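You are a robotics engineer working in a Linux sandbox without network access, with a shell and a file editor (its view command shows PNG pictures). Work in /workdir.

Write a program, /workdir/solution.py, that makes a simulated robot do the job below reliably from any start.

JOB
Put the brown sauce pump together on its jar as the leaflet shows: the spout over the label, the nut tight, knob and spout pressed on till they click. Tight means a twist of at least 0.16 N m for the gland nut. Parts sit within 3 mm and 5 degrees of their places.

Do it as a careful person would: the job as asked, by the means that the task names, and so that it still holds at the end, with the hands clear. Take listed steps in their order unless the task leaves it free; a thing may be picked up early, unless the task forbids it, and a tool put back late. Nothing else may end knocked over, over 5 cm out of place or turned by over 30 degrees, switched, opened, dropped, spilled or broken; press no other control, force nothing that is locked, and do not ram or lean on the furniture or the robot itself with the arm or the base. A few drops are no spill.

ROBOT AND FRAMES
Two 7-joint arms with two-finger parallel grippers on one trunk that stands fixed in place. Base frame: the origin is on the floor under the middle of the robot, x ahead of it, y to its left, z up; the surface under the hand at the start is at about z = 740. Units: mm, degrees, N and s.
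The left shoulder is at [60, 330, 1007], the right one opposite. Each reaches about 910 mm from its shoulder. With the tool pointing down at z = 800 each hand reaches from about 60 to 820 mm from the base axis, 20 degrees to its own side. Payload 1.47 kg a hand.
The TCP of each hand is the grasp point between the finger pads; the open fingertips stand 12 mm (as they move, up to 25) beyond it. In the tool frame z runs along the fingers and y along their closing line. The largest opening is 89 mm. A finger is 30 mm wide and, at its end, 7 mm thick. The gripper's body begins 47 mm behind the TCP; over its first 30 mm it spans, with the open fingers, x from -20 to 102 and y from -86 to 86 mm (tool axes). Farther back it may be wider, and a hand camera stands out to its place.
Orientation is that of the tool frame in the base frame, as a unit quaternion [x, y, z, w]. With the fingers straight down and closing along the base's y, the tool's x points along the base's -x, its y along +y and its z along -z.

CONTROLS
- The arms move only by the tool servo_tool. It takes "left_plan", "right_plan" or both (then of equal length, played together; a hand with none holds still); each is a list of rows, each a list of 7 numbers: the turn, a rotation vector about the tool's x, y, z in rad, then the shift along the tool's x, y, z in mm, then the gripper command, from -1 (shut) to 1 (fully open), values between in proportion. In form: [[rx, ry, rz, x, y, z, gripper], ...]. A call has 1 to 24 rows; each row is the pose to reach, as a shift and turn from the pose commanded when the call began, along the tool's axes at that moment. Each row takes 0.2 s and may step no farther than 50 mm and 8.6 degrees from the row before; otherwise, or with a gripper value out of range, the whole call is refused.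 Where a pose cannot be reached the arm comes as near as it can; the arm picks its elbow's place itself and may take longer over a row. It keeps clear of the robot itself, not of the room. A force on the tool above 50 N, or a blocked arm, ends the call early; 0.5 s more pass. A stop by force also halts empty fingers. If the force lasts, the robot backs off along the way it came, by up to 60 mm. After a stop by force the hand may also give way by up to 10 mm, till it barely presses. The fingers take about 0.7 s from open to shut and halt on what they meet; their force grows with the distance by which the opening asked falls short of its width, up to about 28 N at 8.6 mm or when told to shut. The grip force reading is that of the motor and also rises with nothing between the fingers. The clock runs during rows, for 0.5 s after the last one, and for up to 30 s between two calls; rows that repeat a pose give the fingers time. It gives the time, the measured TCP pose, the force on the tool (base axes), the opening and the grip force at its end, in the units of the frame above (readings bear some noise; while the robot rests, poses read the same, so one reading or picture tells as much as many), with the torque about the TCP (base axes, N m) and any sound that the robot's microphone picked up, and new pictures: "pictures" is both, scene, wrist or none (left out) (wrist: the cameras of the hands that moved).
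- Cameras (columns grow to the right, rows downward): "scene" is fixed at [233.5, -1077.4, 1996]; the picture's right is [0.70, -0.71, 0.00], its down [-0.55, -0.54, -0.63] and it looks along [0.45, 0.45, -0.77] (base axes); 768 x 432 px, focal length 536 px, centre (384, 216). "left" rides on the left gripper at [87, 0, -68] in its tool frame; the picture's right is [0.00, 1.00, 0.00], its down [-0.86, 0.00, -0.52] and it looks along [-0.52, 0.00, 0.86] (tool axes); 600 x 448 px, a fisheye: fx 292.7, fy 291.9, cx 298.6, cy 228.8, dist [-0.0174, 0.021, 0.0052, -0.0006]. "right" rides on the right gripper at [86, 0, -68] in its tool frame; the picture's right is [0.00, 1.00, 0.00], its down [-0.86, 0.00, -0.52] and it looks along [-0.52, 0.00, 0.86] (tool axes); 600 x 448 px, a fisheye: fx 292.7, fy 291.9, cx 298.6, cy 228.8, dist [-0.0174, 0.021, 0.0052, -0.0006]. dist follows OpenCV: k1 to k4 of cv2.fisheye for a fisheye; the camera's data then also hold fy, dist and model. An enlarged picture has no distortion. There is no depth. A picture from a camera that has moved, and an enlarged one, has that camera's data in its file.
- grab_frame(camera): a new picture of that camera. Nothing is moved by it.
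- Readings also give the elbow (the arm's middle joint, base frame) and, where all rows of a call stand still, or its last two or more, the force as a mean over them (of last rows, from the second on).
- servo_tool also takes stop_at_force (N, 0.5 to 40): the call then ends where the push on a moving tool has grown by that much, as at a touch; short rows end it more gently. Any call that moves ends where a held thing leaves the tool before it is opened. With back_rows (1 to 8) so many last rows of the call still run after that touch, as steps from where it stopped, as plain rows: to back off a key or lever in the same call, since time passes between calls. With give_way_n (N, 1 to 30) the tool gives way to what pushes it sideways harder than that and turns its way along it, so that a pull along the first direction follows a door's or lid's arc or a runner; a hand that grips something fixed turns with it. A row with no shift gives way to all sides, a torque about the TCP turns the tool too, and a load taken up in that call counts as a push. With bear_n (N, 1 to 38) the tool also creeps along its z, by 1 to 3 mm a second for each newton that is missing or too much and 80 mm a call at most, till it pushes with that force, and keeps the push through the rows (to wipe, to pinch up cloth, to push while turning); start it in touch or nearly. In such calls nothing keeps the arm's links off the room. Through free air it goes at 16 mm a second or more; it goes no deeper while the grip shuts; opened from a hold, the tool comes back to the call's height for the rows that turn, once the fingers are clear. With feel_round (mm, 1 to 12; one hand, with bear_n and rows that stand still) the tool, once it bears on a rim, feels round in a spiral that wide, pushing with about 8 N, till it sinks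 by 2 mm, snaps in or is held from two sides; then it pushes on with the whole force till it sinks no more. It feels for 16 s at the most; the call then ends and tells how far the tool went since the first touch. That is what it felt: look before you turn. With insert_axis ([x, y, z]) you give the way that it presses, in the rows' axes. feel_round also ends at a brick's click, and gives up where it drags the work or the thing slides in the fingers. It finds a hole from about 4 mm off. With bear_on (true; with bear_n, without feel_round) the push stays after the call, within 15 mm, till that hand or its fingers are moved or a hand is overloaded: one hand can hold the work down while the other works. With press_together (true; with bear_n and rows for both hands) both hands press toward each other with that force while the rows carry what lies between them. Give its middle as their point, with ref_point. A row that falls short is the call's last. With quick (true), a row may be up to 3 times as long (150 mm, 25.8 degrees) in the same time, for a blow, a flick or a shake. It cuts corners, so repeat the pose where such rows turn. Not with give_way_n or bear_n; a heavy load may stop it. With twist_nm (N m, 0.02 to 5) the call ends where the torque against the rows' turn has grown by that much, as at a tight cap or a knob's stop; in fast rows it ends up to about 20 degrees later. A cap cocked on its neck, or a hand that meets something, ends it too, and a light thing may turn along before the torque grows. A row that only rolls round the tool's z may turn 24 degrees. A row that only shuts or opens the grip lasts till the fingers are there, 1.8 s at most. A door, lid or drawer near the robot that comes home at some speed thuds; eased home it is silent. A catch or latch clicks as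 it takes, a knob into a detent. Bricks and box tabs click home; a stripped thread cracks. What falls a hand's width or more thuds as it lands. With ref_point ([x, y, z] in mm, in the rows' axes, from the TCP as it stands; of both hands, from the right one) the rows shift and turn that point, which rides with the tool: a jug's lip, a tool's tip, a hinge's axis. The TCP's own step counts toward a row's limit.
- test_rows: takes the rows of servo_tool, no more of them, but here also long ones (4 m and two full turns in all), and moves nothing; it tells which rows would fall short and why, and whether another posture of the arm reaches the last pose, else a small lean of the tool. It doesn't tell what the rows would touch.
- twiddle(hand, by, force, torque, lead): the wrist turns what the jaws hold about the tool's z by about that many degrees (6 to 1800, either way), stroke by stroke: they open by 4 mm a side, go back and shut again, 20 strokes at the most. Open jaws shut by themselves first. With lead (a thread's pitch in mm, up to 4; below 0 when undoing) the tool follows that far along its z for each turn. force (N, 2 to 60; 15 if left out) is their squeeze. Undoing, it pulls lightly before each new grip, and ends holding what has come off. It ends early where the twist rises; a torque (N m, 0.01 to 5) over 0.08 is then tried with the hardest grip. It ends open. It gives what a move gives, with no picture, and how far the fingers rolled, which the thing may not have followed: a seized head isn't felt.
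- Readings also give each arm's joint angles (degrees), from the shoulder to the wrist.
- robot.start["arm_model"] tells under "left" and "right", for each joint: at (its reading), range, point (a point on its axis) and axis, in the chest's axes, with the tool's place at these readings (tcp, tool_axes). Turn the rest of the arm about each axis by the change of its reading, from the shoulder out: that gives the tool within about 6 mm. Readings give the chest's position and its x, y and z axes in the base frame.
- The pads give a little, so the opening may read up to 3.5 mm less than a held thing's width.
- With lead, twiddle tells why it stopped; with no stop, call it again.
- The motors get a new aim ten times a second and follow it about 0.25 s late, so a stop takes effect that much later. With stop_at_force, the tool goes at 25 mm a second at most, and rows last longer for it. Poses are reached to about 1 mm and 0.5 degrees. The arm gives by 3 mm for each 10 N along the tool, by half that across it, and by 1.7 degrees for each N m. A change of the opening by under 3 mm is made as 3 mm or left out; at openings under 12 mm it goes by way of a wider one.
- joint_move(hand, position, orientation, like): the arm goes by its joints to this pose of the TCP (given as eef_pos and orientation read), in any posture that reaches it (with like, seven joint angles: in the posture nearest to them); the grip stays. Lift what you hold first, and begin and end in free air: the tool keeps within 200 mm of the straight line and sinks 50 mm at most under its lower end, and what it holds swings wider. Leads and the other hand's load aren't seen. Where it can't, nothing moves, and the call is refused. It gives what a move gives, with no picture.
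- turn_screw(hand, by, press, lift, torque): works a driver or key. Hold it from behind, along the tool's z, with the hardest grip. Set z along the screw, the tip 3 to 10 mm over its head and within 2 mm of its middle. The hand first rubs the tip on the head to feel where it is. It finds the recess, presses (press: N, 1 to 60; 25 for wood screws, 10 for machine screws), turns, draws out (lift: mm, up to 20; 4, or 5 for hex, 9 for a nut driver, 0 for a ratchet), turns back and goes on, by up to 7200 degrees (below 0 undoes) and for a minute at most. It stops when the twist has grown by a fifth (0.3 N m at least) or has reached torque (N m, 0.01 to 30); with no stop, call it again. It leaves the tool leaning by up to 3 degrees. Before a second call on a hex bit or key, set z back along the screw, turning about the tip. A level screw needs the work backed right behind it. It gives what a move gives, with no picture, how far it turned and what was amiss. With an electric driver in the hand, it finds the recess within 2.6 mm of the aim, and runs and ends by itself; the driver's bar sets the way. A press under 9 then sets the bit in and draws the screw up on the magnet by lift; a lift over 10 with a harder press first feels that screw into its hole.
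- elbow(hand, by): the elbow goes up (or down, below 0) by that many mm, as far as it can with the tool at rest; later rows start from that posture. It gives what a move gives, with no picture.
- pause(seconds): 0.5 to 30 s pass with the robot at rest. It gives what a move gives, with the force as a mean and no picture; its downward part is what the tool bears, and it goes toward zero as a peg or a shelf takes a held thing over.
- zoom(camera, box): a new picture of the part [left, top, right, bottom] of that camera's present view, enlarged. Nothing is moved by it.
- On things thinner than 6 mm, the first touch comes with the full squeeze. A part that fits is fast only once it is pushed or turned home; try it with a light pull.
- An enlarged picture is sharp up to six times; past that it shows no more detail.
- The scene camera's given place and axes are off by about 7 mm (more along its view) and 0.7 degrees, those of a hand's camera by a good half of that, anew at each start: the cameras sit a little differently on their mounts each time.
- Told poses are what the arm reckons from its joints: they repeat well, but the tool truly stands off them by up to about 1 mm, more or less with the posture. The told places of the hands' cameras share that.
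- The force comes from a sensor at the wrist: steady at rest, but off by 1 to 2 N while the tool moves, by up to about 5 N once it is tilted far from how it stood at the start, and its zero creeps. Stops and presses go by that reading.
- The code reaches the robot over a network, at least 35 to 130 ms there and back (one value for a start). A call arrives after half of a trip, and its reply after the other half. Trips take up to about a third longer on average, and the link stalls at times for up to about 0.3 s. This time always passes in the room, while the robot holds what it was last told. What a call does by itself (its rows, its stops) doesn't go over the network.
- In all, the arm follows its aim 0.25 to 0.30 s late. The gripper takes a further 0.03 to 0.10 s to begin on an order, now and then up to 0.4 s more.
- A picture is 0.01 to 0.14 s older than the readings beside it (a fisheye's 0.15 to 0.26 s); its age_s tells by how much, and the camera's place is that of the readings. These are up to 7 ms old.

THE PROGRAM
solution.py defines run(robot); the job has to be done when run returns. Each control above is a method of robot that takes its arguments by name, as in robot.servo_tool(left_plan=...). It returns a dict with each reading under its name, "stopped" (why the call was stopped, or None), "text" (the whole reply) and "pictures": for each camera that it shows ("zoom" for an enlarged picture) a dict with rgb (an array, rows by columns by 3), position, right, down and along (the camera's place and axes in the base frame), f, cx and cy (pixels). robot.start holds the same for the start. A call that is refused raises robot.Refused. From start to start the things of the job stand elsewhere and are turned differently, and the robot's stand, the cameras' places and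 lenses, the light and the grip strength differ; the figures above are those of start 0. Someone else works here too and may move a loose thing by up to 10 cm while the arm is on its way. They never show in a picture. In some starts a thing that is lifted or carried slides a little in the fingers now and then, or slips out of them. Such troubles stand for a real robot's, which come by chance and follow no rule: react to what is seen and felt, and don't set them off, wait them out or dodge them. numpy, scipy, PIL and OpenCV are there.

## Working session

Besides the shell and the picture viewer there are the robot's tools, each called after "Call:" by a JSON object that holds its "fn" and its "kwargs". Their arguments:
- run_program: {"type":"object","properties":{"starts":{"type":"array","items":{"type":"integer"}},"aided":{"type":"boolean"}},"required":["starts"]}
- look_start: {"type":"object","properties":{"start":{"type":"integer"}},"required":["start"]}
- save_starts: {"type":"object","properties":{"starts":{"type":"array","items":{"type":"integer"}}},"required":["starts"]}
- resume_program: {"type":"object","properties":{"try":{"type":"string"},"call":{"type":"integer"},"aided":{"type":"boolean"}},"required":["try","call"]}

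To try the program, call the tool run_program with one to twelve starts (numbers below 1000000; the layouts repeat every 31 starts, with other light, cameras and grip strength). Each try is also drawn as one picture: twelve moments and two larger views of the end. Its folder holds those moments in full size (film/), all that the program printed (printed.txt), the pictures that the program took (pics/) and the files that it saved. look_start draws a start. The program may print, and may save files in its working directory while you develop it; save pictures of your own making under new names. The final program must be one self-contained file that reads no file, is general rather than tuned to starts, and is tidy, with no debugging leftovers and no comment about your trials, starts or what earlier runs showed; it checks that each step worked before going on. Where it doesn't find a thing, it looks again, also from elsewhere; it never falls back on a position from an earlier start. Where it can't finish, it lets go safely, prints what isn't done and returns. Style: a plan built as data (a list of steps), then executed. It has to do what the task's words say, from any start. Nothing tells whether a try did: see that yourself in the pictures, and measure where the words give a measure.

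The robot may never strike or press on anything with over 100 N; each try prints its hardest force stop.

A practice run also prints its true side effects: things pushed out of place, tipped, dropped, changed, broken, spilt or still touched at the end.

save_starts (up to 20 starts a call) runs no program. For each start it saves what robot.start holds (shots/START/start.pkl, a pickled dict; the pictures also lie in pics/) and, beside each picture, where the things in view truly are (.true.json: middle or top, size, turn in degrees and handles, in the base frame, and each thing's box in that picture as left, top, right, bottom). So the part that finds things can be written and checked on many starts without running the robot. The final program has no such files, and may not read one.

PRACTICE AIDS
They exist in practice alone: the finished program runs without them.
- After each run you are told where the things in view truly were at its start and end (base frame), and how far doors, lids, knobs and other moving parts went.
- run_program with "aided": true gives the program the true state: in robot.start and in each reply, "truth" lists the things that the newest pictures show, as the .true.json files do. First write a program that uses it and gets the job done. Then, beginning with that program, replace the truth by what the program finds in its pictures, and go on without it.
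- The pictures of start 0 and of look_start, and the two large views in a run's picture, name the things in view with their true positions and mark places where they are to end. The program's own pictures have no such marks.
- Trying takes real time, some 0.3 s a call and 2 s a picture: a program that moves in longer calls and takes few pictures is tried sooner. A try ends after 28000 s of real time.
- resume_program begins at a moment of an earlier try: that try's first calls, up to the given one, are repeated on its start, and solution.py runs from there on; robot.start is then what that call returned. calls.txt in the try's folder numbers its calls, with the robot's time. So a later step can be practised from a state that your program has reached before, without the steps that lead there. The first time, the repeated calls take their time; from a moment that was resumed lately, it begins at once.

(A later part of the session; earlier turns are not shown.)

```bash
cd /workdir && for s in 138 155 157; do python3 dev/sm.py 062 $s | grep -v "lies_in_barrel" | cut -c1-165 | head -24; done; tail -25 runs/062_start155/log.txt | cut -c1-220
```

```text
##### 062_start138
[144 #94] !! DROPPED lid [499.3 338.3 865.1]
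[195 #124]    examine v14 lid at [504. 332. 754.] -> OK [501.4 329.8 766.7] tilt 13 sup 0.85 n 1915 TRUE [501.0, 330.0, 767.0] tilt 13 9s
[282 #177] !! DROPPED seal [439.5 105.3 861. ]
[339 #215]    examine v25 seal at [450. 99. 756.] -> OK [449.3 98.6 756.3] tilt 74 sup 0.76 n 843 TRUE [449.0, 99.0, 757.0] tilt 74 9s
[339 #215]    side_grip left yaw 172 hold [-7. 0. 27.4] lean -21 -> 53
[339 #215]    obstructed True ease -42
[364 #220]    shove seal -> [449.3 98.6 756.3] balked 1
[399 #244]    examine v29 seal at [450. 98. 756.] -> none [426.7 80.2 758. ] tilt 176 sup 0.48 n 1085 TRUE [426.0, 81.0, 751.0] tilt 22 26s
[444 #259]    examine v31 seal at [427. 80. 745.] -> OK [426.4 80.9 750.2] tilt 22 sup 0.93 n 760 TRUE [426.0, 81.0, 751.0] tilt 22 11s
[444 #259]    side_grip left yaw 240 hold [11. 0. 27.4] lean 28 -> 6
[444 #259]    obstructed True ease -644
[472 #264]    shove seal -> [426.4 80.9 750.2] balked 2
[509 #289]    examine v35 seal at [425. 80. 750.] -> OK [426.7 81. 750.2] tilt 22 sup 0.90 n 761 TRUE [426.0, 81.0, 751.0] tilt 22 19s
[509 #289]    side_grip left yaw 241 hold [11. -0. 27.4] lean 28 -> 6
[509 #289]    obstructed True ease -645
[550 #295]    shove seal -> [426.7 81. 750.2] balked 3
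[591 #320]    examine v39 seal at [427. 81. 750.] -> OK [426.5 81.1 750.2] tilt 22 sup 0.91 n 747 TRUE [426.0, 81.0, 751.0] tilt 22 19s
[591 #320]    side_grip left yaw 238 hold [11. 0. 27.4] lean 28 -> 6
[591 #320]    obstructed True ease -662
[621 #324]    shove seal -> [426.5 81.1 750.2] balked 4
[653 #347]    examine v43 seal at [426. 81. 750.] -> OK [426.7 81. 750.2] tilt 23 sup 0.92 n 766 TRUE [426.0, 81.0, 751.0] tilt 22 19s
[653 #347]    side_grip left yaw 239 hold [11. -0. 27.4] lean 28 -> 5
[653 #347]    obstructed True ease -656
##### 062_start155
[183 #118] !! DROPPED lid [561.4 302.2 820.2]
[184 #120] lay the lid on the jar | WORLD ball [511.0, 345.0] z[767.0, 781.0] yaw -92.0 tilt 0 -> [511.0, 345.0] z[765.0, 782.0] yaw -78.0 tilt 12
[233 #148]    examine v17 lid at [590. 314. 774.] -> OK [588.3 316.9 774. ] tilt 0 sup 0.75 n 1940 TRUE [589.0, 317.0, 774.0] tilt 0 8s
[354 #236]    examine v30 seal at [470. -87. 765.] -> none [466.6 -85.2 765.2] tilt 0 sup 0.97 n 778 TRUE [467.0, -86.0, 765.0] tilt 0 18s
[418 #263] !! SETBACK the seal is not to be seen
[426 #267] END
   touches lid:3
##### 062_start157
[56 #38] !! SETBACK the rod guide is no longer in its place
[56 #39] true the right camera | WORLD guide [525.0, -191.0] z[760.0, 776.0] yaw -87.0 tilt 0 -> [568.0, -218.0] z[760.0, 776.0] yaw -88.0 tilt 0
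[219 #140] !! DROPPED lid [512.6 224.4 841.7]
[272 #170]    examine v18 lid at [540. 225. 754.] -> OK [538.2 223.2 765.3] tilt 15 sup 0.82 n 1934 TRUE [538.0, 223.0, 766.0] tilt 15 9s
[346 #214] !! DROPPED seal [487.3 -68.6 826.8]
[392 #244]    examine v27 seal at [ 476. -111. 756.] -> OK [ 474.6 -110.4 757.3] tilt 79 sup 0.83 n 909 TRUE [475.0, -110.0, 758.0] tilt 79 8s
[392 #244]    side_grip right yaw 3 hold [-0. 0. 22.1] lean -28 -> 51
[418 #254] !! SETBACK the fingers missed the seal
[458 #280]    examine v31 seal at [ 476. -110. 757.] -> OK [ 474.4 -110. 756.9] tilt 73 sup 0.82 n 880 TRUE [475.0, -110.0, 756.0] tilt 73 17s
[458 #280]    side_grip right yaw 3 hold [ 0. 0. 22.6] lean -28 -> 45
[499 #297] !! SETBACK the fingers missed the seal
[538 #323]    examine v35 seal at [ 474. -111. 757.] -> OK [ 474.4 -109.5 756.9] tilt 73 sup 0.82 n 880 TRUE [475.0, -110.0, 756.0] tilt 72 16s
[538 #323]    side_grip right yaw 3 hold [ 0. 0. 22.6] lean -28 -> 45
[572 #334] !! SETBACK the fingers missed the seal
[612 #360]    examine v39 seal at [ 474. -110. 757.] -> none [ 474.3 -109. 756.2] tilt 70 sup 0.87 n 856 TRUE [474.0, -109.0, 756.0] tilt 71 21s
[699 #401]    examine v49 seal at [ 465. -117. 776.] -> none [ 474.5 -109.1 756.2] tilt 70 sup 0.91 n 856 TRUE [474.0, -109.0, 756.0] tilt 71 16s
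[732 #413]    examine v50 seal at [ 236. -241. 756.] -> none [ 219.3 -258.1 759.6] tilt 77 sup 0.31 n 916 TRUE [474.0, -109.0, 756.0] tilt 71 2s
[753 #426]    examine v51 seal at [239. 124. 756.] -> none [221.4 119. 758.2] tilt 74 sup 0.32 n 813 TRUE [474.0, -109.0, 756.0] tilt 71 2s
[774 #439]    examine v52 seal at [235. -88. 756.] -> none [222.1 -75. 753.6] tilt 73 sup 0.38 n 811 TRUE [474.0, -109.0, 756.0] tilt 71 2s
[793 #451]    examine v53 seal at [236. -10. 756.] -> none [222.1 -8.4 754.3] tilt 72 sup 0.39 n 893 TRUE [474.0, -109.0, 756.0] tilt 71 2s
[793 #451] !! SETBACK the seal is not to be seen
[804 #455] END
   touches 
[335 #221]    v28 recognise seal sup 0.30 n 196 p [465.1 -90.1 760. ] yaw -76.0 d [-0.4 -0.1  0. ] [0. 0. 0.] TRUE [467.0, -86.0] z[760.0, 771.0] yaw -76.0 tilt 0
[339 #224]    leads seal eye [ 386.  -56. 1111.] 0.28[470. -87. 765.] 0.24[470. -86. 765.] 0.20[470. -86. 765.] 0.07[498.  46. 756.] 0.05[499.  50. 756.]TRUE [467.0, -86.0, 765.0] tilt 0
[354 #236]    sweep seal 15 0.3s [('0.23', [466.0, -85.0, 760.0], -76), ('0.20', [471.0, -86.0, 760.0], -73)] TRUE [467.0, -86.0] z[760.0, 771.0] yaw -76.0 tilt 0
[354 #236]    sweep seal 15 0.3s [('0.25', [475.0, -85.0, 762.0], -71), ('0.23', [470.0, -93.0, 761.0], -71)] TRUE [467.0, -86.0] z[760.0, 771.0] yaw -76.0 tilt 0
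[354 #236]    sweep seal 15 0.4s [('0.22', [469.0, -84.0, 770.0], -84), ('0.20', [463.0, -86.0, 770.0], 33)] TRUE [467.0, -86.0] z[760.0, 771.0] yaw -76.0 tilt 0
[354 #236]    sweep seal 20 0.1s [('0.23', [467.0, -85.0, 760.0], 0), ('0.15', [468.0, -90.0, 760.0], 0)] TRUE [467.0, -86.0] z[760.0, 771.0] yaw -76.0 tilt 0
[354 #236]    sweep seal 20 0.2s [('0.17', [470.0, -88.0, 775.0], 150), ('0.14', [472.0, -84.0, 775.0], 180), ('0.13', [466.0, -81.0, 775.0], 180)] TRUE [467.0, -86.0] z[760.0, 771.0] yaw -76.0 tilt 0
[354 #236]    sweep seal 20 0.1s [('0.18', [472.0, -87.0, 770.0], 0), ('0.17', [464.0, -88.0, 770.0], 0)] TRUE [467.0, -86.0] z[760.0, 771.0] yaw -76.0 tilt 0
[354 #236]    sweep seal 15 0.3s [('0.22', [466.0, -85.0, 760.0], -76), ('0.21', [467.0, -90.0, 760.0], -76)] TRUE [467.0, -86.0] z[760.0, 771.0] yaw -76.0 tilt 0
[354 #236]    sweep seal 15 0.3s [('0.22', [463.0, -91.0, 761.0], -86), ('0.18', [467.0, -90.0, 762.0], -85)] TRUE [467.0, -86.0] z[760.0, 771.0] yaw -76.0 tilt 0
[354 #236]    sweep seal 15 0.4s [('0.20', [464.0, -89.0, 770.0], 33), ('0.20', [463.0, -84.0, 770.0], -84)] TRUE [467.0, -86.0] z[760.0, 771.0] yaw -76.0 tilt 0
[354 #236]    sweep seal 20 0.0s [('0.22', [467.0, -85.0, 760.0], 0), ('0.18', [471.0, -84.0, 760.0], 0)] TRUE [467.0, -86.0] z[760.0, 771.0] yaw -76.0 tilt 0
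[354 #236]    sweep seal 20 0.2s [('0.15', [470.0, -90.0, 775.0], 75), ('0.15', [464.0, -89.0, 775.0], 45), ('0.13', [469.0, -85.0, 775.0], 60)] TRUE [467.0, -86.0] z[760.0, 771.0] yaw -76.0 tilt 0
[354 #236]    sweep seal 20 0.0s [('0.20', [470.0, -87.0, 770.0], 0), ('0.18', [463.0, -88.0, 770.0], 0)] TRUE [467.0, -86.0] z[760.0, 771.0] yaw -76.0 tilt 0
[354 #236]    examine v30 seal at [470. -87. 765.] -> none [466.6 -85.2 765.2] tilt 0 sup 0.97 n 778 TRUE [467.0, -86.0, 765.0] tilt 0 18s
[377 #239]    leads seal eye [ 300.  -82. 1111.] 0.32[472. -86. 765.] 0.29[469. -86. 765.] 0.19[472. -86. 765.]TRUE [467.0, -86.0, 765.0] tilt 0
[382 #242]    leads seal eye [ 520.  -82. 1112.] 0.34[464. -84. 765.] 0.32[465. -84. 765.] 0.26[465. -85. 765.] 0.03[478.   6. 756.] 0.03[490.  10. 756.]TRUE [467.0, -86.0, 765.0] tilt 0
[390 #246]    leads seal eye [ 298.  100. 1110.] 0.54[462. -84. 765.] 0.44[463. -85. 765.] 0.31[463. -84. 765.] 0.24[463. -84. 765.] 0.23[465. -87. 765.]TRUE [467.0, -86.0, 765.0] tilt 0
[395 #249]    leads seal eye [ 518.  100. 1110.] 0.11[466. -85. 765.] 0.05[465. -85. 765.]TRUE [467.0, -86.0, 765.0] tilt 0
[402 #253]    leads seal eye [ 303. -294. 1112.] 0.49[468. -83. 765.] 0.40[469. -84. 765.] 0.33[468. -84. 765.] 0.22[468. -83. 765.]TRUE [467.0, -86.0, 765.0] tilt 0
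[407 #256]    leads seal eye [ 523. -294. 1113.] TRUE [467.0, -86.0, 765.0] tilt 0
[413 #260]    leads seal eye [ 308.  332. 1110.] TRUE [467.0, -86.0, 765.0] tilt 0
[418 #263]    leads seal eye [ 524.  335. 1110.] TRUE [467.0, -86.0, 765.0] tilt 0
[418 #263] !! SETBACK the seal is not to be seen
[426 #267] END
```

```bash
cd /workdir && python3 dev/sm.py 062 139 | grep -v "lies_in_barrel" | cut -c1-165 | sed -n '12,40p'; python3 dev/sm.py 062 140 | grep -v "lies_in_barrel" | cut -c1-165 | awk '/DROPPED spout/{f=1} f' | head -30
```

```text
[741 #465]    side_grip left yaw 71 hold [-7. -0. 17.6] lean -14 -> 75
[783 #474] slide the guide down the rod | .  {} p [395.6, 86.4, 970.9] F [1.2, 0.4, -0.1]  w 0.0 | stopped in row 17 (left hand): the held thing left the tool; the c
[783 #475] slide the guide down the rod | WORLD seal [416.0, 35.0] z[847.0, 858.0] yaw -53.0 tilt 0 -> [398.0, 126.0] z[752.0, 790.0] yaw -82.0 tilt 60
[783 #475] slide the guide down the rod | WORLD barrel [415.0, 35.0] z[758.0, 873.0] yaw 62.0 tilt 0 -> [406.0, 148.0] z[726.0, 785.0] yaw 9.0 tilt 87
[783 #475] slide the guide down the rod | WORLD plunger [415.0, 35.0] z[824.0, 923.0] yaw -116.0 tilt 0 -> [396.0, 232.0] z[732.0, 772.0] yaw 180.0 tilt 98
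[831 #503]    examine v65 rod guide at [409. 179. 752.] -> none [406.8 182.6 752.9] tilt 90 sup 0.47 n 542 TRUE [452.0, -223.0, 748.0] tilt 180 8s
[861 #518]    examine v67 rod guide at [411. 198. 753.] -> none [401.4 180.2 759.2] tilt 80 sup 0.51 n 566 TRUE [452.0, -223.0, 748.0] tilt 180 7s
[902 #537]    examine v70 rod guide at [ 453. -223. 748.] -> OK [ 452.6 -222.6 747.8] tilt 180 sup 0.88 n 730 TRUE [452.0, -223.0, 748.0] tilt 180 9s
[902 #537]    side_grip right yaw -30 hold [-7. -0. 22.3] lean 0 -> 75
[988 #576]    examine v74 rod guide at [ 400. -143. 760.] -> OK [ 400.7 -152.4 750.2] tilt 61 sup 0.97 n 505 TRUE [400.0, -153.0, 751.0] tilt 62 16s
[988 #576]    side_grip right yaw -89 hold [-7. -0. 15.4] lean 0 -> 61
[1078 #617]    examine v78 rod guide at [ 370. -119. 748.] -> OK [ 369.8 -120.4 747.8] tilt 0 sup 0.98 n 470 TRUE [370.0, -121.0, 748.0] tilt 0 14s
[1152 #661] !! SETBACK the rod guide does not sit in its place
[1190 #687]    examine v88 rod guide at [413. 35. 873.] -> none [405.7 40.9 861.2] tilt 70 sup 0.41 n 292 TRUE [413.0, 35.0, 756.0] tilt 0 21s
[1236 #703]    examine v90 rod guide at [412. 108. 753.] -> none [406.5 91.1 748.3] tilt 72 sup 0.58 n 65 TRUE ? 6s
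[1260 #715]    examine v91 rod guide at [404. 182. 752.] -> none [401.2 181.2 746.2] tilt 70 sup 0.51 n 539 TRUE ? 7s
[1290 #730]    examine v93 rod guide at [411. 199. 753.] -> none [400.4 182.3 745.5] tilt 73 sup 0.47 n 499 TRUE ? 9s
[1328 #747]    examine v95 rod guide at [402. 155. 752.] -> none [403.3 172. 742.4] tilt 70 sup 0.51 n 487 TRUE ? 6s
[1378 #771]    examine v99 rod guide at [406. 167. 753.] -> none [405.8 181.7 755.4] tilt 91 sup 0.53 n 560 TRUE ? 7s
[1429 #797]    examine v103 rod guide at [402. 215. 753.] -> none [396.6 206.7 752.2] tilt 70 sup 0.45 n 531 TRUE ? 9s
[1429 #797] !! SETBACK the rod guide is not to be seen
[1429 #798] slide the guide down the rod | WORLD seal [398.0, 126.0] z[752.0, 790.0] yaw -82.0 tilt 60 -> [390.0, 129.0] z[734.0, 780.0] yaw -81.0 tilt 80
[1446 #801] END
   touches guide:2
[1237 #712] !! DROPPED spout [428.9 59.9 956.6]
[1306 #745]    examine v90 spout at [402. 8. 748.] -> OK [402. 12.2 748.4] tilt 96 sup 0.66 n 823 TRUE [401.0, 12.0, 748.0] tilt 96 26s
[1306 #745]    side_grip right yaw -6 hold [11. -0. 27.4] lean -28 -> 68
[1306 #745]    obstructed True ease -787
[1352 #750]    shove spout -> [402. 12.2 748.4] balked 1
[1396 #774]    examine v94 spout at [402. 11. 748.] -> none [421.3 17.2 736.8] tilt 72 sup 0.36 n 610 TRUE [429.0, 15.0, 748.0] tilt 94 31s
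[1459 #789]    examine v96 spout at [431. 14. 748.] -> OK [429.7 14.8 747.5] tilt 93 sup 0.74 n 763 TRUE [429.0, 15.0, 748.0] tilt 94 37s
[1459 #789]    side_grip left yaw 171 hold [ 0. -0. 27.4] lean 0 -> 0
[1459 #789]    obstructed True ease -770
[1503 #793]    shove spout -> [429.7 14.8 747.5] balked 2
[1554 #820]    examine v100 spout at [430. 16. 747.] -> OK [429.3 14.6 747.5] tilt 93 sup 0.64 n 786 TRUE [428.0, 15.0, 748.0] tilt 96 50s
[1554 #820]    side_grip left yaw -9 hold [ 0. -0. 27.4] lean 0 -> 0
[1554 #820]    obstructed True ease -771
[1605 #826]    shove spout -> [360. -25.4 747.5] balked 2
[1673 #856]    examine v105 spout at [350. -2. 748.] -> OK [351.9 -1.8 748.4] tilt 96 sup 0.73 n 939 TRUE [351.0, -2.0, 748.0] tilt 96 13s
[1673 #856]    side_grip right yaw -34 hold [11. 0. 27.4] lean 28 -> 28
[1673 #856]    obstructed True ease -175
[1710 #862]    shove spout -> [431.9 -1.8 748.4] balked 2
[1774 #891]    examine v110 spout at [424. 9. 748.] -> OK [423.8 10.6 748.4] tilt 96 sup 0.66 n 883 TRUE [423.0, 10.0, 748.0] tilt 96 23s
[1774 #891]    side_grip right yaw 5 hold [11. -0. 27.4] lean -21 -> 75
[1774 #891]    obstructed True ease -786
[1820 #897]    shove spout -> [346.5 -10.1 748.4] balked 2
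[1876 #924]    examine v115 spout at [419. 10. 748.] -> OK [419.6 9.3 748.4] tilt 96 sup 0.71 n 864 TRUE [419.0, 9.0, 748.0] tilt 96 40s
[1876 #924]    side_grip right yaw 3 hold [11. -0. 27.4] lean -21 -> 75
[1876 #924]    obstructed True ease -782
[1927 #930]    shove spout -> [342.3 -11.4 748.4] balked 2
[1993 #960]    examine v120 spout at [416. 9. 748.] -> OK [414.9 7.6 747.6] tilt 96 sup 0.74 n 880 TRUE [414.0, 7.0, 748.0] tilt 96 39s
[1993 #960]    side_grip right yaw 2 hold [11. 0. 27.4] lean -21 -> 75
[1993 #960]    obstructed True ease -797
[2046 #966]    shove spout -> [337.6 -13.1 747.6] balked 2
```

```bash
cd /workdir; ls; wc -l dev/*.py | tail -50; cat dev/mk.py; cat dev/a_vision.py
```

```text
__pycache__
dev
dev_bak1
dev_bak2
dev_bak3
dev_bak4
dev_bak5
dev_bak6
dev_bak7
dev_bak8
pics
runs
shots
solution.py
start0
survey.py
    20 dev/lib.py
    63 dev/lib0.py
    26 dev/lib1.py
    13 dev/mk.py
    20 dev/mkres.py
    12 dev/mont.py
    29 dev/p2.py
   118 dev/p3.py
    13 dev/p4.py
   539 dev/p5.py
    18 dev/p6.py
    83 dev/p7.py
    15 dev/parts0.py
    44 dev/parts1.py
    10 dev/q1.py
    10 dev/q10.py
    11 dev/q11.py
    15 dev/q12.py
    14 dev/q13.py
    39 dev/q14.py
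    11 dev/q15.py
    32 dev/q2.py
    21 dev/q3.py
    24 dev/q4.py
     8 dev/q5.py
    19 dev/q6.py
    27 dev/q7.py
     6 dev/q8.py
    11 dev/q9.py
    17 dev/r1.py
    13 dev/r2.py
    28 dev/rect.py
    16 dev/s1.py
    32 dev/s2.py
    33 dev/shapefit.py
    22 dev/sm.py
    20 dev/t1.py
    27 dev/t2.py
    18 dev/t3.py
    23 dev/t4.py
    14 dev/t5.py
     8 dev/t5b.py
    14 dev/t6.py
    15 dev/t7.py
     8 dev/t8.py
     9 dev/t9.py
     9 dev/v1.py
    10 dev/v2.py
   134 dev/z_dev.py
  4533 total
"""mk.py [final] [upto=N] [resume=runs/xxx/stateNN.pkl] [attempts=N] [keep=0]"""
import sys,pickle
a=dict(x.split('=') if '=' in x else (x,'1') for x in sys.argv[1:]); D='/workdir/dev/'
s=''.join(open(D+f).read() for f in('a_vision.py','b_hand.py','c_things.py','d_job.py'))
if 'final' not in a:
    res=None
    if 'resume' in a:
        res=pickle.load(open(a['resume'],'rb')); res['step']=int(a['resume'][-6:-4]); print('resume at call',res['call'])
        conv=lambda v:{k:conv(x) for k,x in v.items()} if isinstance(v,dict) else [conv(x) for x in v] if isinstance(v,list) else v.tolist() if hasattr(v,'tolist') else v
        res=conv(res)
    s+=open(D+'dbg.py').read()+f"\nKEEP={a.get('keep',1)}; UPTO={a.get('upto',0)}; RESUME={res!r}\n"+(f"ATTEMPTS={a['attempts']}\n" if 'attempts' in a else '')+open(D+'z_dev.py').read()
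    if 'tail' in a: s+='\n'+open(D+a['tail']).read()
open('/workdir/solution.py','w').write(s); compile(s,'solution.py','exec')
from collections import namedtuple
from contextlib import suppress
from dataclasses import dataclass
from functools import cached_property
from itertools import product

import cv2
import numpy as np
from scipy.optimize import least_squares
from scipy.spatial.transform import Rotation

UP = np.array([0.0, 0.0, 1.0])


# ---------------------------------------------------------------- geometry

class Pose:
    """A rigid placement: rotation matrix R and position p in mm."""

    def __init__(self, p=(0, 0, 0), R=None):
        self.p = np.array(p, float)
        self.R = np.eye(3) if R is None else np.array(R, float)

    def __mul__(self, other):
        return Pose(self(other.p), self.R @ other.R)

    def __call__(self, points):
        return np.asarray(points, float) @ self.R.T + self.p

    def inverse(self):
        return Pose(-self.R.T @ self.p, self.R.T)

    def shifted(self, by):
        return Pose(self.p + by, self.R)

    def nudged(self, step):
        """Shifted by step[:3] and turned about its own origin by step[3:] degrees."""
        return Pose(self.p + step[:3], turn(step[3:]) @ self.R)

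    def step_to(self, other):
        """The step by which this pose is nudged to the other."""
        return np.r_[other.p - self.p, Rotation.from_matrix(other.R @ self.R.T).as_rotvec(degrees=True)]

    def distance(self, other):
        """The largest difference from another pose, in mm or degrees."""
        return np.abs(self.step_to(other)).max()

    def turned_about(self, pivot, degrees):
        """Turned about a point that is given in its own frame."""
        return (self * Pose(pivot)).nudged([0, 0, 0, *degrees]) * Pose(pivot).inverse()

    def turned(self, yaws, pivot=(0, 0, 0)):
        """This pose turned by each of the yaws."""
        return [self.turned_about(pivot, [0, 0, yaw]) for yaw in yaws]

    @property
    def yaw(self):
        return np.degrees(np.arctan2(-self.R[0, 1], self.R[1, 1]))

    @property
    def heading(self):
        """The yaw of a tool that points down with its x the way that this pose's z leans."""
        return np.degrees(np.arctan2(-self.R[1, 2], -self.R[0, 2]))

    @property
    def tilt(self):
        return np.degrees(np.arccos(np.clip(self.R[2, 2], -1, 1)))


def turn(degrees):
    return Rotation.from_rotvec(np.asarray(degrees, float), degrees=True).as_matrix()


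def upright(p, yaw=0.0):
    return Pose(p, turn([0, 0, yaw]))


def pointing_down(p, yaw=0.0):
    return Pose(p, turn([0, 0, yaw]) @ np.diag([-1.0, 1.0, -1.0]))


def leaning(p, yaw, lean):
    """A tool that points down and then leans about its closing line; a positive lean raises the camera."""
    return pointing_down(p, yaw) * Pose(R=turn([0, lean, 0]))


def wrap(angle, period=360.0):
    return (angle + period / 2) % period - period / 2


def unit(v):
    return v / (np.linalg.norm(v, axis=-1, keepdims=True) + 1e-12)


def apart(a, b):
    """The level distance between two points."""
    return float(np.hypot(a[0] - b[0], a[1] - b[1]))


def ring(radius, height):
    a = np.radians(np.arange(0, 360, 45))
    return np.stack([radius * np.cos(a), radius * np.sin(a), height + 0 * a], 1)


def best(options):
    """The choice with the highest merit, of pairs of merit and choice."""
    return max(options, key=lambda option: option[0])[1]


def fingertip(width):
    """How far the fingertips stand beyond the TCP: they swing on 55 mm links."""
    return np.sqrt(55.0 ** 2 - (width / 2 - 9.0) ** 2) - 29.5


# ---------------------------------------------------------------- shapes
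# A shape gives the points and directions of the edges that it shows to an eye.

class Turned:
    """A solid of revolution. Its (radius, height) profile runs from the foot up and over the top."""

    def __init__(self, *profile, at=(0, 0, 0), plain=()):
        self.profile = np.array(profile, float)
        self.at = np.array(at, float)
        self.plain, self.top = plain, self.profile[:, 1].max()
        self.section = np.zeros(4 * self.profile.max(0)[::-1].astype(int) + 9, np.uint8)
        cv2.fillPoly(self.section, [np.round(self.profile * 4 + [0, 2]).astype(np.int32)], 1)
        self.section = cv2.erode(self.section, np.ones((3, 3), np.uint8))

    def edges(self, eye, spacing):
        eye = eye - self.at
        sides = np.roll(self.profile, -1, 0) - self.profile
        normals = unit(sides[:, ::-1] * [1, -1])
        points, directions = [], []
        for i, (r, z) in enumerate(self.profile):
            if r > 0 and i not in self.plain:
                a = np.linspace(0, 2 * np.pi, max(12, int(2 * np.pi * r / spacing)), endpoint=False)
                radial = np.stack([np.cos(a), np.sin(a), 0 * a], 1)
                ring = r * radial + z * UP
                below, above = (((n[0] * radial + n[1] * UP) * (eye - ring)).sum(1) > 0 for n in normals[[i - 1, i]])
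                shown = (below != above) | (below & above & (normals[i - 1] @ normals[i] < 0.65))
                points.append(ring[shown])
                directions.append(np.cross(UP, radial[shown]))
            if abs(sides[i, 0]) < 0.01 and sides[i, 1] > 4 and np.hypot(*eye[:2]) > 2 * r > 0:
                heights = np.arange(z + 1, z + sides[i, 1] - 0.9, spacing)[:, None]
                for sign in (1, -1):
                    a = np.arctan2(eye[1], eye[0]) + sign * np.arccos(r / np.hypot(*eye[:2]))
                    points.append([r * np.cos(a), r * np.sin(a), 0] + heights * UP)
                    directions.append(0 * heights + UP)
        return np.vstack(points) + self.at, np.vstack(directions)

    def outside(self, points):
        """How far points lie outside the solid, seen from above."""
        return np.linalg.norm((points - self.at)[..., :2], axis=-1) - self.profile[:, 0].max()

    def contains(self, points):
        q = points - self.at
        rows = np.clip(np.round(q[..., 2] * 4 + 2), 0, self.section.shape[0] - 1).astype(int)
        columns = np.clip(np.round(np.hypot(q[..., 0], q[..., 1]) * 4), 0, self.section.shape[1] - 1).astype(int)
        return self.section[rows, columns] > 0


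class Block:
    """An upright box with round corners; with a wall's thickness, an open one with a round rim."""

    def __init__(self, half_x, half_y, corner, foot, top, wall=0.0):
        self.core = np.array([half_x - corner, half_y - corner, 0.0])
        self.corner, self.foot, self.top, self.wall = corner, foot, top, wall

    def outline(self, spacing):
        """Points round the box at height 0, and the outward direction at each."""
        bases, outward = [], []
        for along, across in (np.eye(3)[[0, 1]], np.eye(3)[[1, 0]]):
            steps = np.linspace(-1, 1, int(self.core @ along / spacing) + 2)[:, None] * self.core * along
            for sign in (1, -1):
                bases.append(steps + sign * self.core * across)
                outward.append(0 * steps + sign * across)
        a = np.radians([30, 60, 120, 150, 210, 240, 300, 330])
        outward.append(np.stack([np.cos(a), np.sin(a), 0 * a], 1))
        bases.append(np.sign(outward[-1]) * self.core)
        return np.vstack(bases) + self.corner * np.vstack(outward), np.vstack(outward)

    def edges(self, eye, spacing):
        rim, outward = self.outline(spacing)
        directions = np.cross(UP, outward)
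        facing = (unit(eye - rim) * outward).sum(1) > 0.15
        edges = [(rim[facing] + self.foot * UP, directions[facing])]
        if self.wall:
            bead = rim - self.wall / 2 * outward + (self.top - self.wall / 2) * UP
            sideways = unit(np.cross(directions, eye - bead))
            for flank in (sideways, -sideways):
                shown = flank[:, 2] > -0.3
                edges.append(((bead + self.wall / 2 * flank)[shown], directions[shown]))
        else:
            edges.append((rim + self.top * UP, directions))
        return (np.vstack(v) for v in zip(*edges))

    def outside(self, points):
        """How far points lie outside the box, seen from above."""
        return np.linalg.norm(np.maximum(np.abs(points[..., :2]) - self.core[:2], 0), axis=-1) - self.corner

    def contains(self, points):
        heights = points[..., 2]
        return (self.outside(points) < -0.4) & (heights > self.foot - 3) & (heights < self.top - 0.4 - 2 * self.wall)


class Pipe:
    """A round tube along a chain of points."""

    def __init__(self, radius, *path):
        self.radius, self.path = radius, np.array(path, float)

    def edges(self, eye, spacing):
        points, directions = [], []
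        for a, b in zip(self.path, self.path[1:]):
            count = max(1, int(np.linalg.norm(b - a) / spacing))
            middles = a + (np.arange(count)[:, None] + 0.5) / count * (b - a)
            sideways = np.cross(unit(b - a), unit(eye - middles))
            clear = np.linalg.norm(sideways, axis=1) > 0.3
            for sign in (1, -1):
                points.append((middles + sign * self.radius * unit(sideways))[clear])
                directions.append((0 * middles + unit(b - a))[clear])
        return np.vstack(points), np.vstack(directions)

    def contains(self, points):
        inside = np.zeros(points.shape[:-1], bool)
        for a, b in zip(self.path, self.path[1:]):
            t = np.clip((points - a) @ (b - a) / ((b - a) @ (b - a)), 0, 1)
            inside |= np.linalg.norm(points - a - t[..., None] * (b - a), axis=-1) < self.radius - 0.4
        return inside


class Sphere:
    """A mirror ball. It shows its outline and, more plainly, the horizon."""

    def __init__(self, radius):
        self.radius = radius

    def edges(self, eye, spacing):
        centre = self.radius * UP
        sight = unit(eye - centre)
        a = np.linspace(0, 2 * np.pi, 24, endpoint=False)[:, None]
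        u = unit(np.cross(sight, [0.0, 1.0, 0.2]))
        outline = np.cos(a) * u + np.sin(a) * np.cross(sight, u)
        horizon = unit(sight + np.hstack([np.cos(a), np.sin(a), 0 * a - 0.07]))
        return (centre + self.radius * np.vstack([outline, horizon]),
                np.vstack([unit(np.roll(loop, -1, 0) - np.roll(loop, 1, 0)) for loop in (outline, horizon)]))

    def contains(self, points):
        return np.zeros(points.shape[:-1], bool)


def hidden(shapes, points, eye):
    """Which of the points the shapes hide from the eye."""
    steps = np.cumsum(np.linspace(0.6, 4.0, 60))[:, None, None]
    sight = points + steps * unit(eye - points)
    return np.any([shape.contains(sight).any(0) for shape in shapes], 0)


# ---------------------------------------------------------------- pictures

class View:
    """A hand camera's picture, with the pose of the tool and of the camera on it."""

    def __init__(self, picture, tool, mount, width):
        self.lens, self.tool, self.mount, self.width = picture, tool, mount, width
        self.rgb = picture["rgb"]
        smooth = cv2.GaussianBlur(np.sqrt(self.rgb.astype(np.float32) + 6), (0, 0), 1.1)
        self.slopes = [cv2.Sobel(smooth, cv2.CV_32F, dx, 1 - dx, scale=1 / 8) for dx in (1, 0)]
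        self.interest = np.ones(self.rgb.shape[:2], np.float32)
        self.grain = max(0.02, float(np.percentile(np.sqrt(sum(s ** 2 for s in self.slopes).sum(2)), 35)))

    @property
    def eye(self):
        return self.tool(self.mount.p)

    def pixels(self, points, mount=None):
        return project(self.lens, (self.tool * (mount or self.mount)).inverse()(points))

    def sample(self, image, pixels):
        flat = pixels.reshape(-1, 2).astype(np.float32)
        padded = np.resize(flat, (-(-len(flat) // 1000), 1000, 2))
        values = cv2.remap(image, padded, None, cv2.INTER_LINEAR)
        return values.reshape(padded.shape[0] * 1000, -1)[:len(flat)].reshape(*pixels.shape[:-1], -1)

    def brightness(self, points):
        return np.median(self.sample(self.rgb, self.pixels(points)).sum(1))

    def contrast(self, pixels, normals):
        """The change of colour across and along edges, in units of the picture's grain."""
        du, dv = (self.sample(s, pixels) for s in self.slopes)
        nu, nv = normals[..., :1], normals[..., 1:]
        return (np.linalg.norm(du * nu + dv * nv, axis=-1) / self.grain,
                np.linalg.norm(dv * nu - du * nv, axis=-1) / self.grain)

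    def edge_field(self, blur):
        """The directions of the picture's edges as double angles, scaled from 0 to 1 by how plain they are."""
        smooth = cv2.GaussianBlur(np.sqrt(self.rgb.astype(np.float32) + 6), (0, 0), blur)
        du, dv = (cv2.Sobel(smooth, cv2.CV_32F, dx, 1 - dx, scale=2.5 * blur / 8) for dx in (1, 0))
        scale = self.interest / ((du * du + dv * dv).sum(2) + 1)
        return np.dstack([(du * du - dv * dv).sum(2) * scale, 2 * (du * dv).sum(2) * scale])

    def corners(self):
        """How strongly the picture changes in all directions round each pixel, from 0 to 1."""
        change = sum(cv2.cornerMinEigenVal(np.sqrt(plane.astype(np.float32) + 6), 9) for plane in cv2.split(self.rgb))
        return np.clip(change / 6, 0, 1) ** 0.4 * self.interest

    def discount(self, points, radius):
        """Makes a search pay little heed to what lies within some pixels of the points."""
        for pixel in self.pixels(points).astype(int).tolist():
            cv2.circle(self.interest, pixel, radius, 0.2, -1)

    def likeness(self, colour):
        """How like a colour each pixel is, from 0 to 1. Hue counts for much and brightness for little."""
        mix = np.array([[1 / 3, 1 / 3, 1 / 3], [1, -1, 0], [0, -1, 1]]) / [[0.55], [0.15], [0.17]]
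        gap = np.log((cv2.blur(self.rgb, (3, 3)) + 10.0) / (np.array(colour) + 10.0)) @ mix.T
        return np.exp(-(gap ** 2).sum(2) / 2).astype(np.float32)

    def normals(self, points, directions):
        """The pixels of edge points, the edges' normals there, and the pixels per mm."""
        pixels = self.pixels(points)
        along = unit(self.pixels(points + 0.1 * directions) - pixels)
        across = unit(np.cross(directions, points - self.eye))
        normals = along[..., ::-1] * [1, -1]
        return pixels, normals, np.abs(((self.pixels(points + across) - pixels) * normals).sum(-1)) + 1e-6

    def sees(self, points):
        """Which points lie in the picture, and not behind the gripper."""
        pixels = self.pixels(points)
        size = np.array(self.rgb.shape[1::-1])
        clear = ((pixels > 4) & (pixels < size - 5)).all(-1)
        eye, ray = self.mount.p, self.tool.inverse()(points) - self.mount.p
        clear &= unit(ray) @ self.mount.R[:, 2] > 0.48
        tip = fingertip(self.width)
        for x in (15.5, 8.0, 0.0, -8.0, -15.5):
            t = (x - eye[0]) / np.minimum(ray[..., 0], -1e-6)
            y, z = np.abs(eye[1] + t * ray[..., 1]) - self.width / 2, eye[2] + t * ray[..., 2]
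            finger = (y > -0.6) & (((y < 8) & (z < tip + 0.8)) | ((y < 15) & (z < tip - 7)))
            clear &= ~((t < 1) & (finger | ((y > -3) & (z < tip - 36)) | (z < -38)))
        return clear


def project(lens, points):
    """The pixels of points that are given in the camera's frame."""
    if lens.get("model") == "fisheye":
        radius = np.hypot(points[..., 0], points[..., 1]) + 1e-9
        angle = np.arctan2(radius, points[..., 2])
        scale = angle * np.polyval([*lens["dist"][::-1], 1.0], angle ** 2) / radius
    else:
        scale = 1 / np.maximum(points[..., 2], 1e-3)
    focal = [lens["f"], lens.get("fy", lens["f"])]
    return points[..., :2] * scale[..., None] * focal + [lens["cx"] - 0.5, lens["cy"] - 0.5]


def shown_edges(shapes, pose, view, spacing, screens=()):
    """The edges of a thing that a view shows, in the thing's frame. Screens are (shapes, pose) in the way."""
    eye = pose.inverse()(view.eye)
    points, directions = (np.vstack(v) for v in zip(*(shape.edges(eye, spacing) for shape in shapes)))
    keep = view.sees(pose(points)) & ~hidden(shapes, points, eye)
    for screen, place in screens:
        keep &= ~hidden(screen, (place.inverse() * pose)(points), place.inverse()(view.eye))
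    return points[keep], directions[keep]


def match_edges(shapes, pose, view, reach, screens=()):
    """Pairs each edge point of a thing with the best edge of the picture within reach (mm)."""
    points, directions = shown_edges(shapes, pose, view, 1.5, screens)
    if not len(points):
        return points, np.zeros((0, 2)), np.zeros((0, 2)), np.zeros(0), np.zeros(0)
    pixels, normals, scale = view.normals(pose(points), directions @ pose.R.T)
    span = np.maximum(reach * scale, 1.8)[:, None]
    steps = np.linspace(-1, 1, 2 * int(span.max() * 1.5) + 3)
    across, along = view.contrast(pixels[:, None] + (span * steps)[..., None] * normals[:, None], normals[:, None])
    peak = np.zeros(across.shape, bool)
    peak[:, 1:-1] = (across[:, 1:-1] >= across[:, :-2]) & (across[:, 1:-1] > across[:, 2:])
    merit = np.where(peak & (across > 2.5) & (across > 1.8 * along), np.sqrt(across) * np.exp(-steps ** 2), 0)
    top, rows = np.clip(merit.argmax(1), 1, len(steps) - 2), np.arange(len(points))
    a, b, c = (across[rows, top + k] for k in (-1, 0, 1))
    offset = steps[top] + np.clip((a - c) / np.minimum(2 * (a - 2 * b + c), -1e-6), -1, 1) * (steps[1] - steps[0])
    weight = np.where(merit[rows, top] > 0, np.minimum(b / 8, 1.0), 0.0)
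    return points, pixels + span * offset[:, None] * normals, normals, scale, weight


Fit = namedtuple("Fit", "pose support count")


def plainest(fits):
    """The fit that the pictures bear out best."""
    return max(fits, key=lambda fit: fit.count * (fit.support - 0.4))


def fit_edges(shapes, start, views, slack, reach=2.0, screens=(), pivot=(0, 0, 0), mount_slack=(0,) * 6):
    """Fits a thing's edges to the views. With mount_slack, it also corrects the camera's mount in them.

    A slack is the expected error of the six values of a pose, which turns about the pivot; zero holds a value fixed.
    The support is the share of the edges that were found.
    """
    slack = np.array([slack, mount_slack], float)
    free, pivot, mount = slack > 0, Pose(pivot), views[0].mount

    def placed(x):
        steps = np.zeros(slack.shape)
        steps[free] = x * slack[free]
        return (start * pivot).nudged(steps[0]) * pivot.inverse(), mount.nudged(steps[1])

    def misses(pose, camera, view, points, targets, normals, scale):
        return ((view.pixels(pose(points), camera) - targets) * normals).sum(1) / scale

    def residuals(x, matches, tolerance):
        poses, terms = placed(x), [x]
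        for *match, weight in matches:
            miss = misses(*poses, *match) / tolerance
            terms.append(np.sqrt(weight) * miss / np.sqrt(1 + miss ** 2 / 2))
        return np.concatenate(terms)

    x = np.zeros(free.sum())
    while True:
        pose, camera = placed(x)
        for view in views:
            view.mount = camera
        matches = [(view, *match_edges(shapes, pose, view, max(reach, 0.7), screens)) for view in views]
        if reach < 0.5:
            break
        x = least_squares(residuals, x, args=(matches, max(reach / 3, 0.2)), xtol=1e-4, ftol=1e-4, max_nfev=12).x
        reach *= 0.65
    found = np.concatenate([(np.abs(misses(pose, camera, *m[:-1])) < np.maximum(0.4, 0.7 / m[4])) & (m[5] > 0)
                            for m in matches])
    return Fit(pose, found.sum() / max(len(found), 15), len(found))


def sweep(thing, view, poses, radius, step, count=3, screens=()):
    """The likeliest places of a thing, shifted from one of the poses by up to radius, with their scores."""
    blur = max(0.55 * step * view.lens["f"] / np.linalg.norm(poses[0].p - view.eye), 1.0)
    field = view.edge_field(blur)
    likeness = view.likeness(thing.colour) if thing.colour else None
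    tiles = int(radius / 40) + 1
    middles = (np.arange(tiles) + 0.5) / tiles * 2 * radius - radius
    span = np.arange(-round(radius / tiles / step), round(radius / tiles / step) + 1) * step
    offsets = np.array([[x, y, 0] for x in span for y in span])
    results = []
    for pose in (pose.shifted([x, y, 0]) for x in middles for y in middles for pose in poses):
        points, directions = shown_edges(thing.shapes, pose, view, max(thing.radius / 6, 2.0), screens)
        if len(points) < 10:
            continue
        u, v = view.normals(pose(points), directions @ pose.R.T)[1].T
        along = view.sample(field, view.pixels(pose(points) + offsets[:, None]))
        scores = (along * np.stack([u * u - v * v, 2 * u * v], 1)).sum((1, 2)) / (len(points) + 10)
        patch = thing.coloured_at(pose)
        if patch is not None:
            scores *= 0.25 + 0.75 * view.sample(likeness, view.pixels(pose(patch) + offsets[:, None])).mean((1, 2))
        results += [(scores[k], pose.shifted(offsets[k])) for k in np.argsort(-scores)[:25]]
    found = []
    for score, pose in sorted(results, key=lambda result: -result[0]):
        if score > 0.08 and len(found) < count and all(thing.mismatch(pose, other) > 3 * step for _, other in found):
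            found.append((score, pose))
    return found
```

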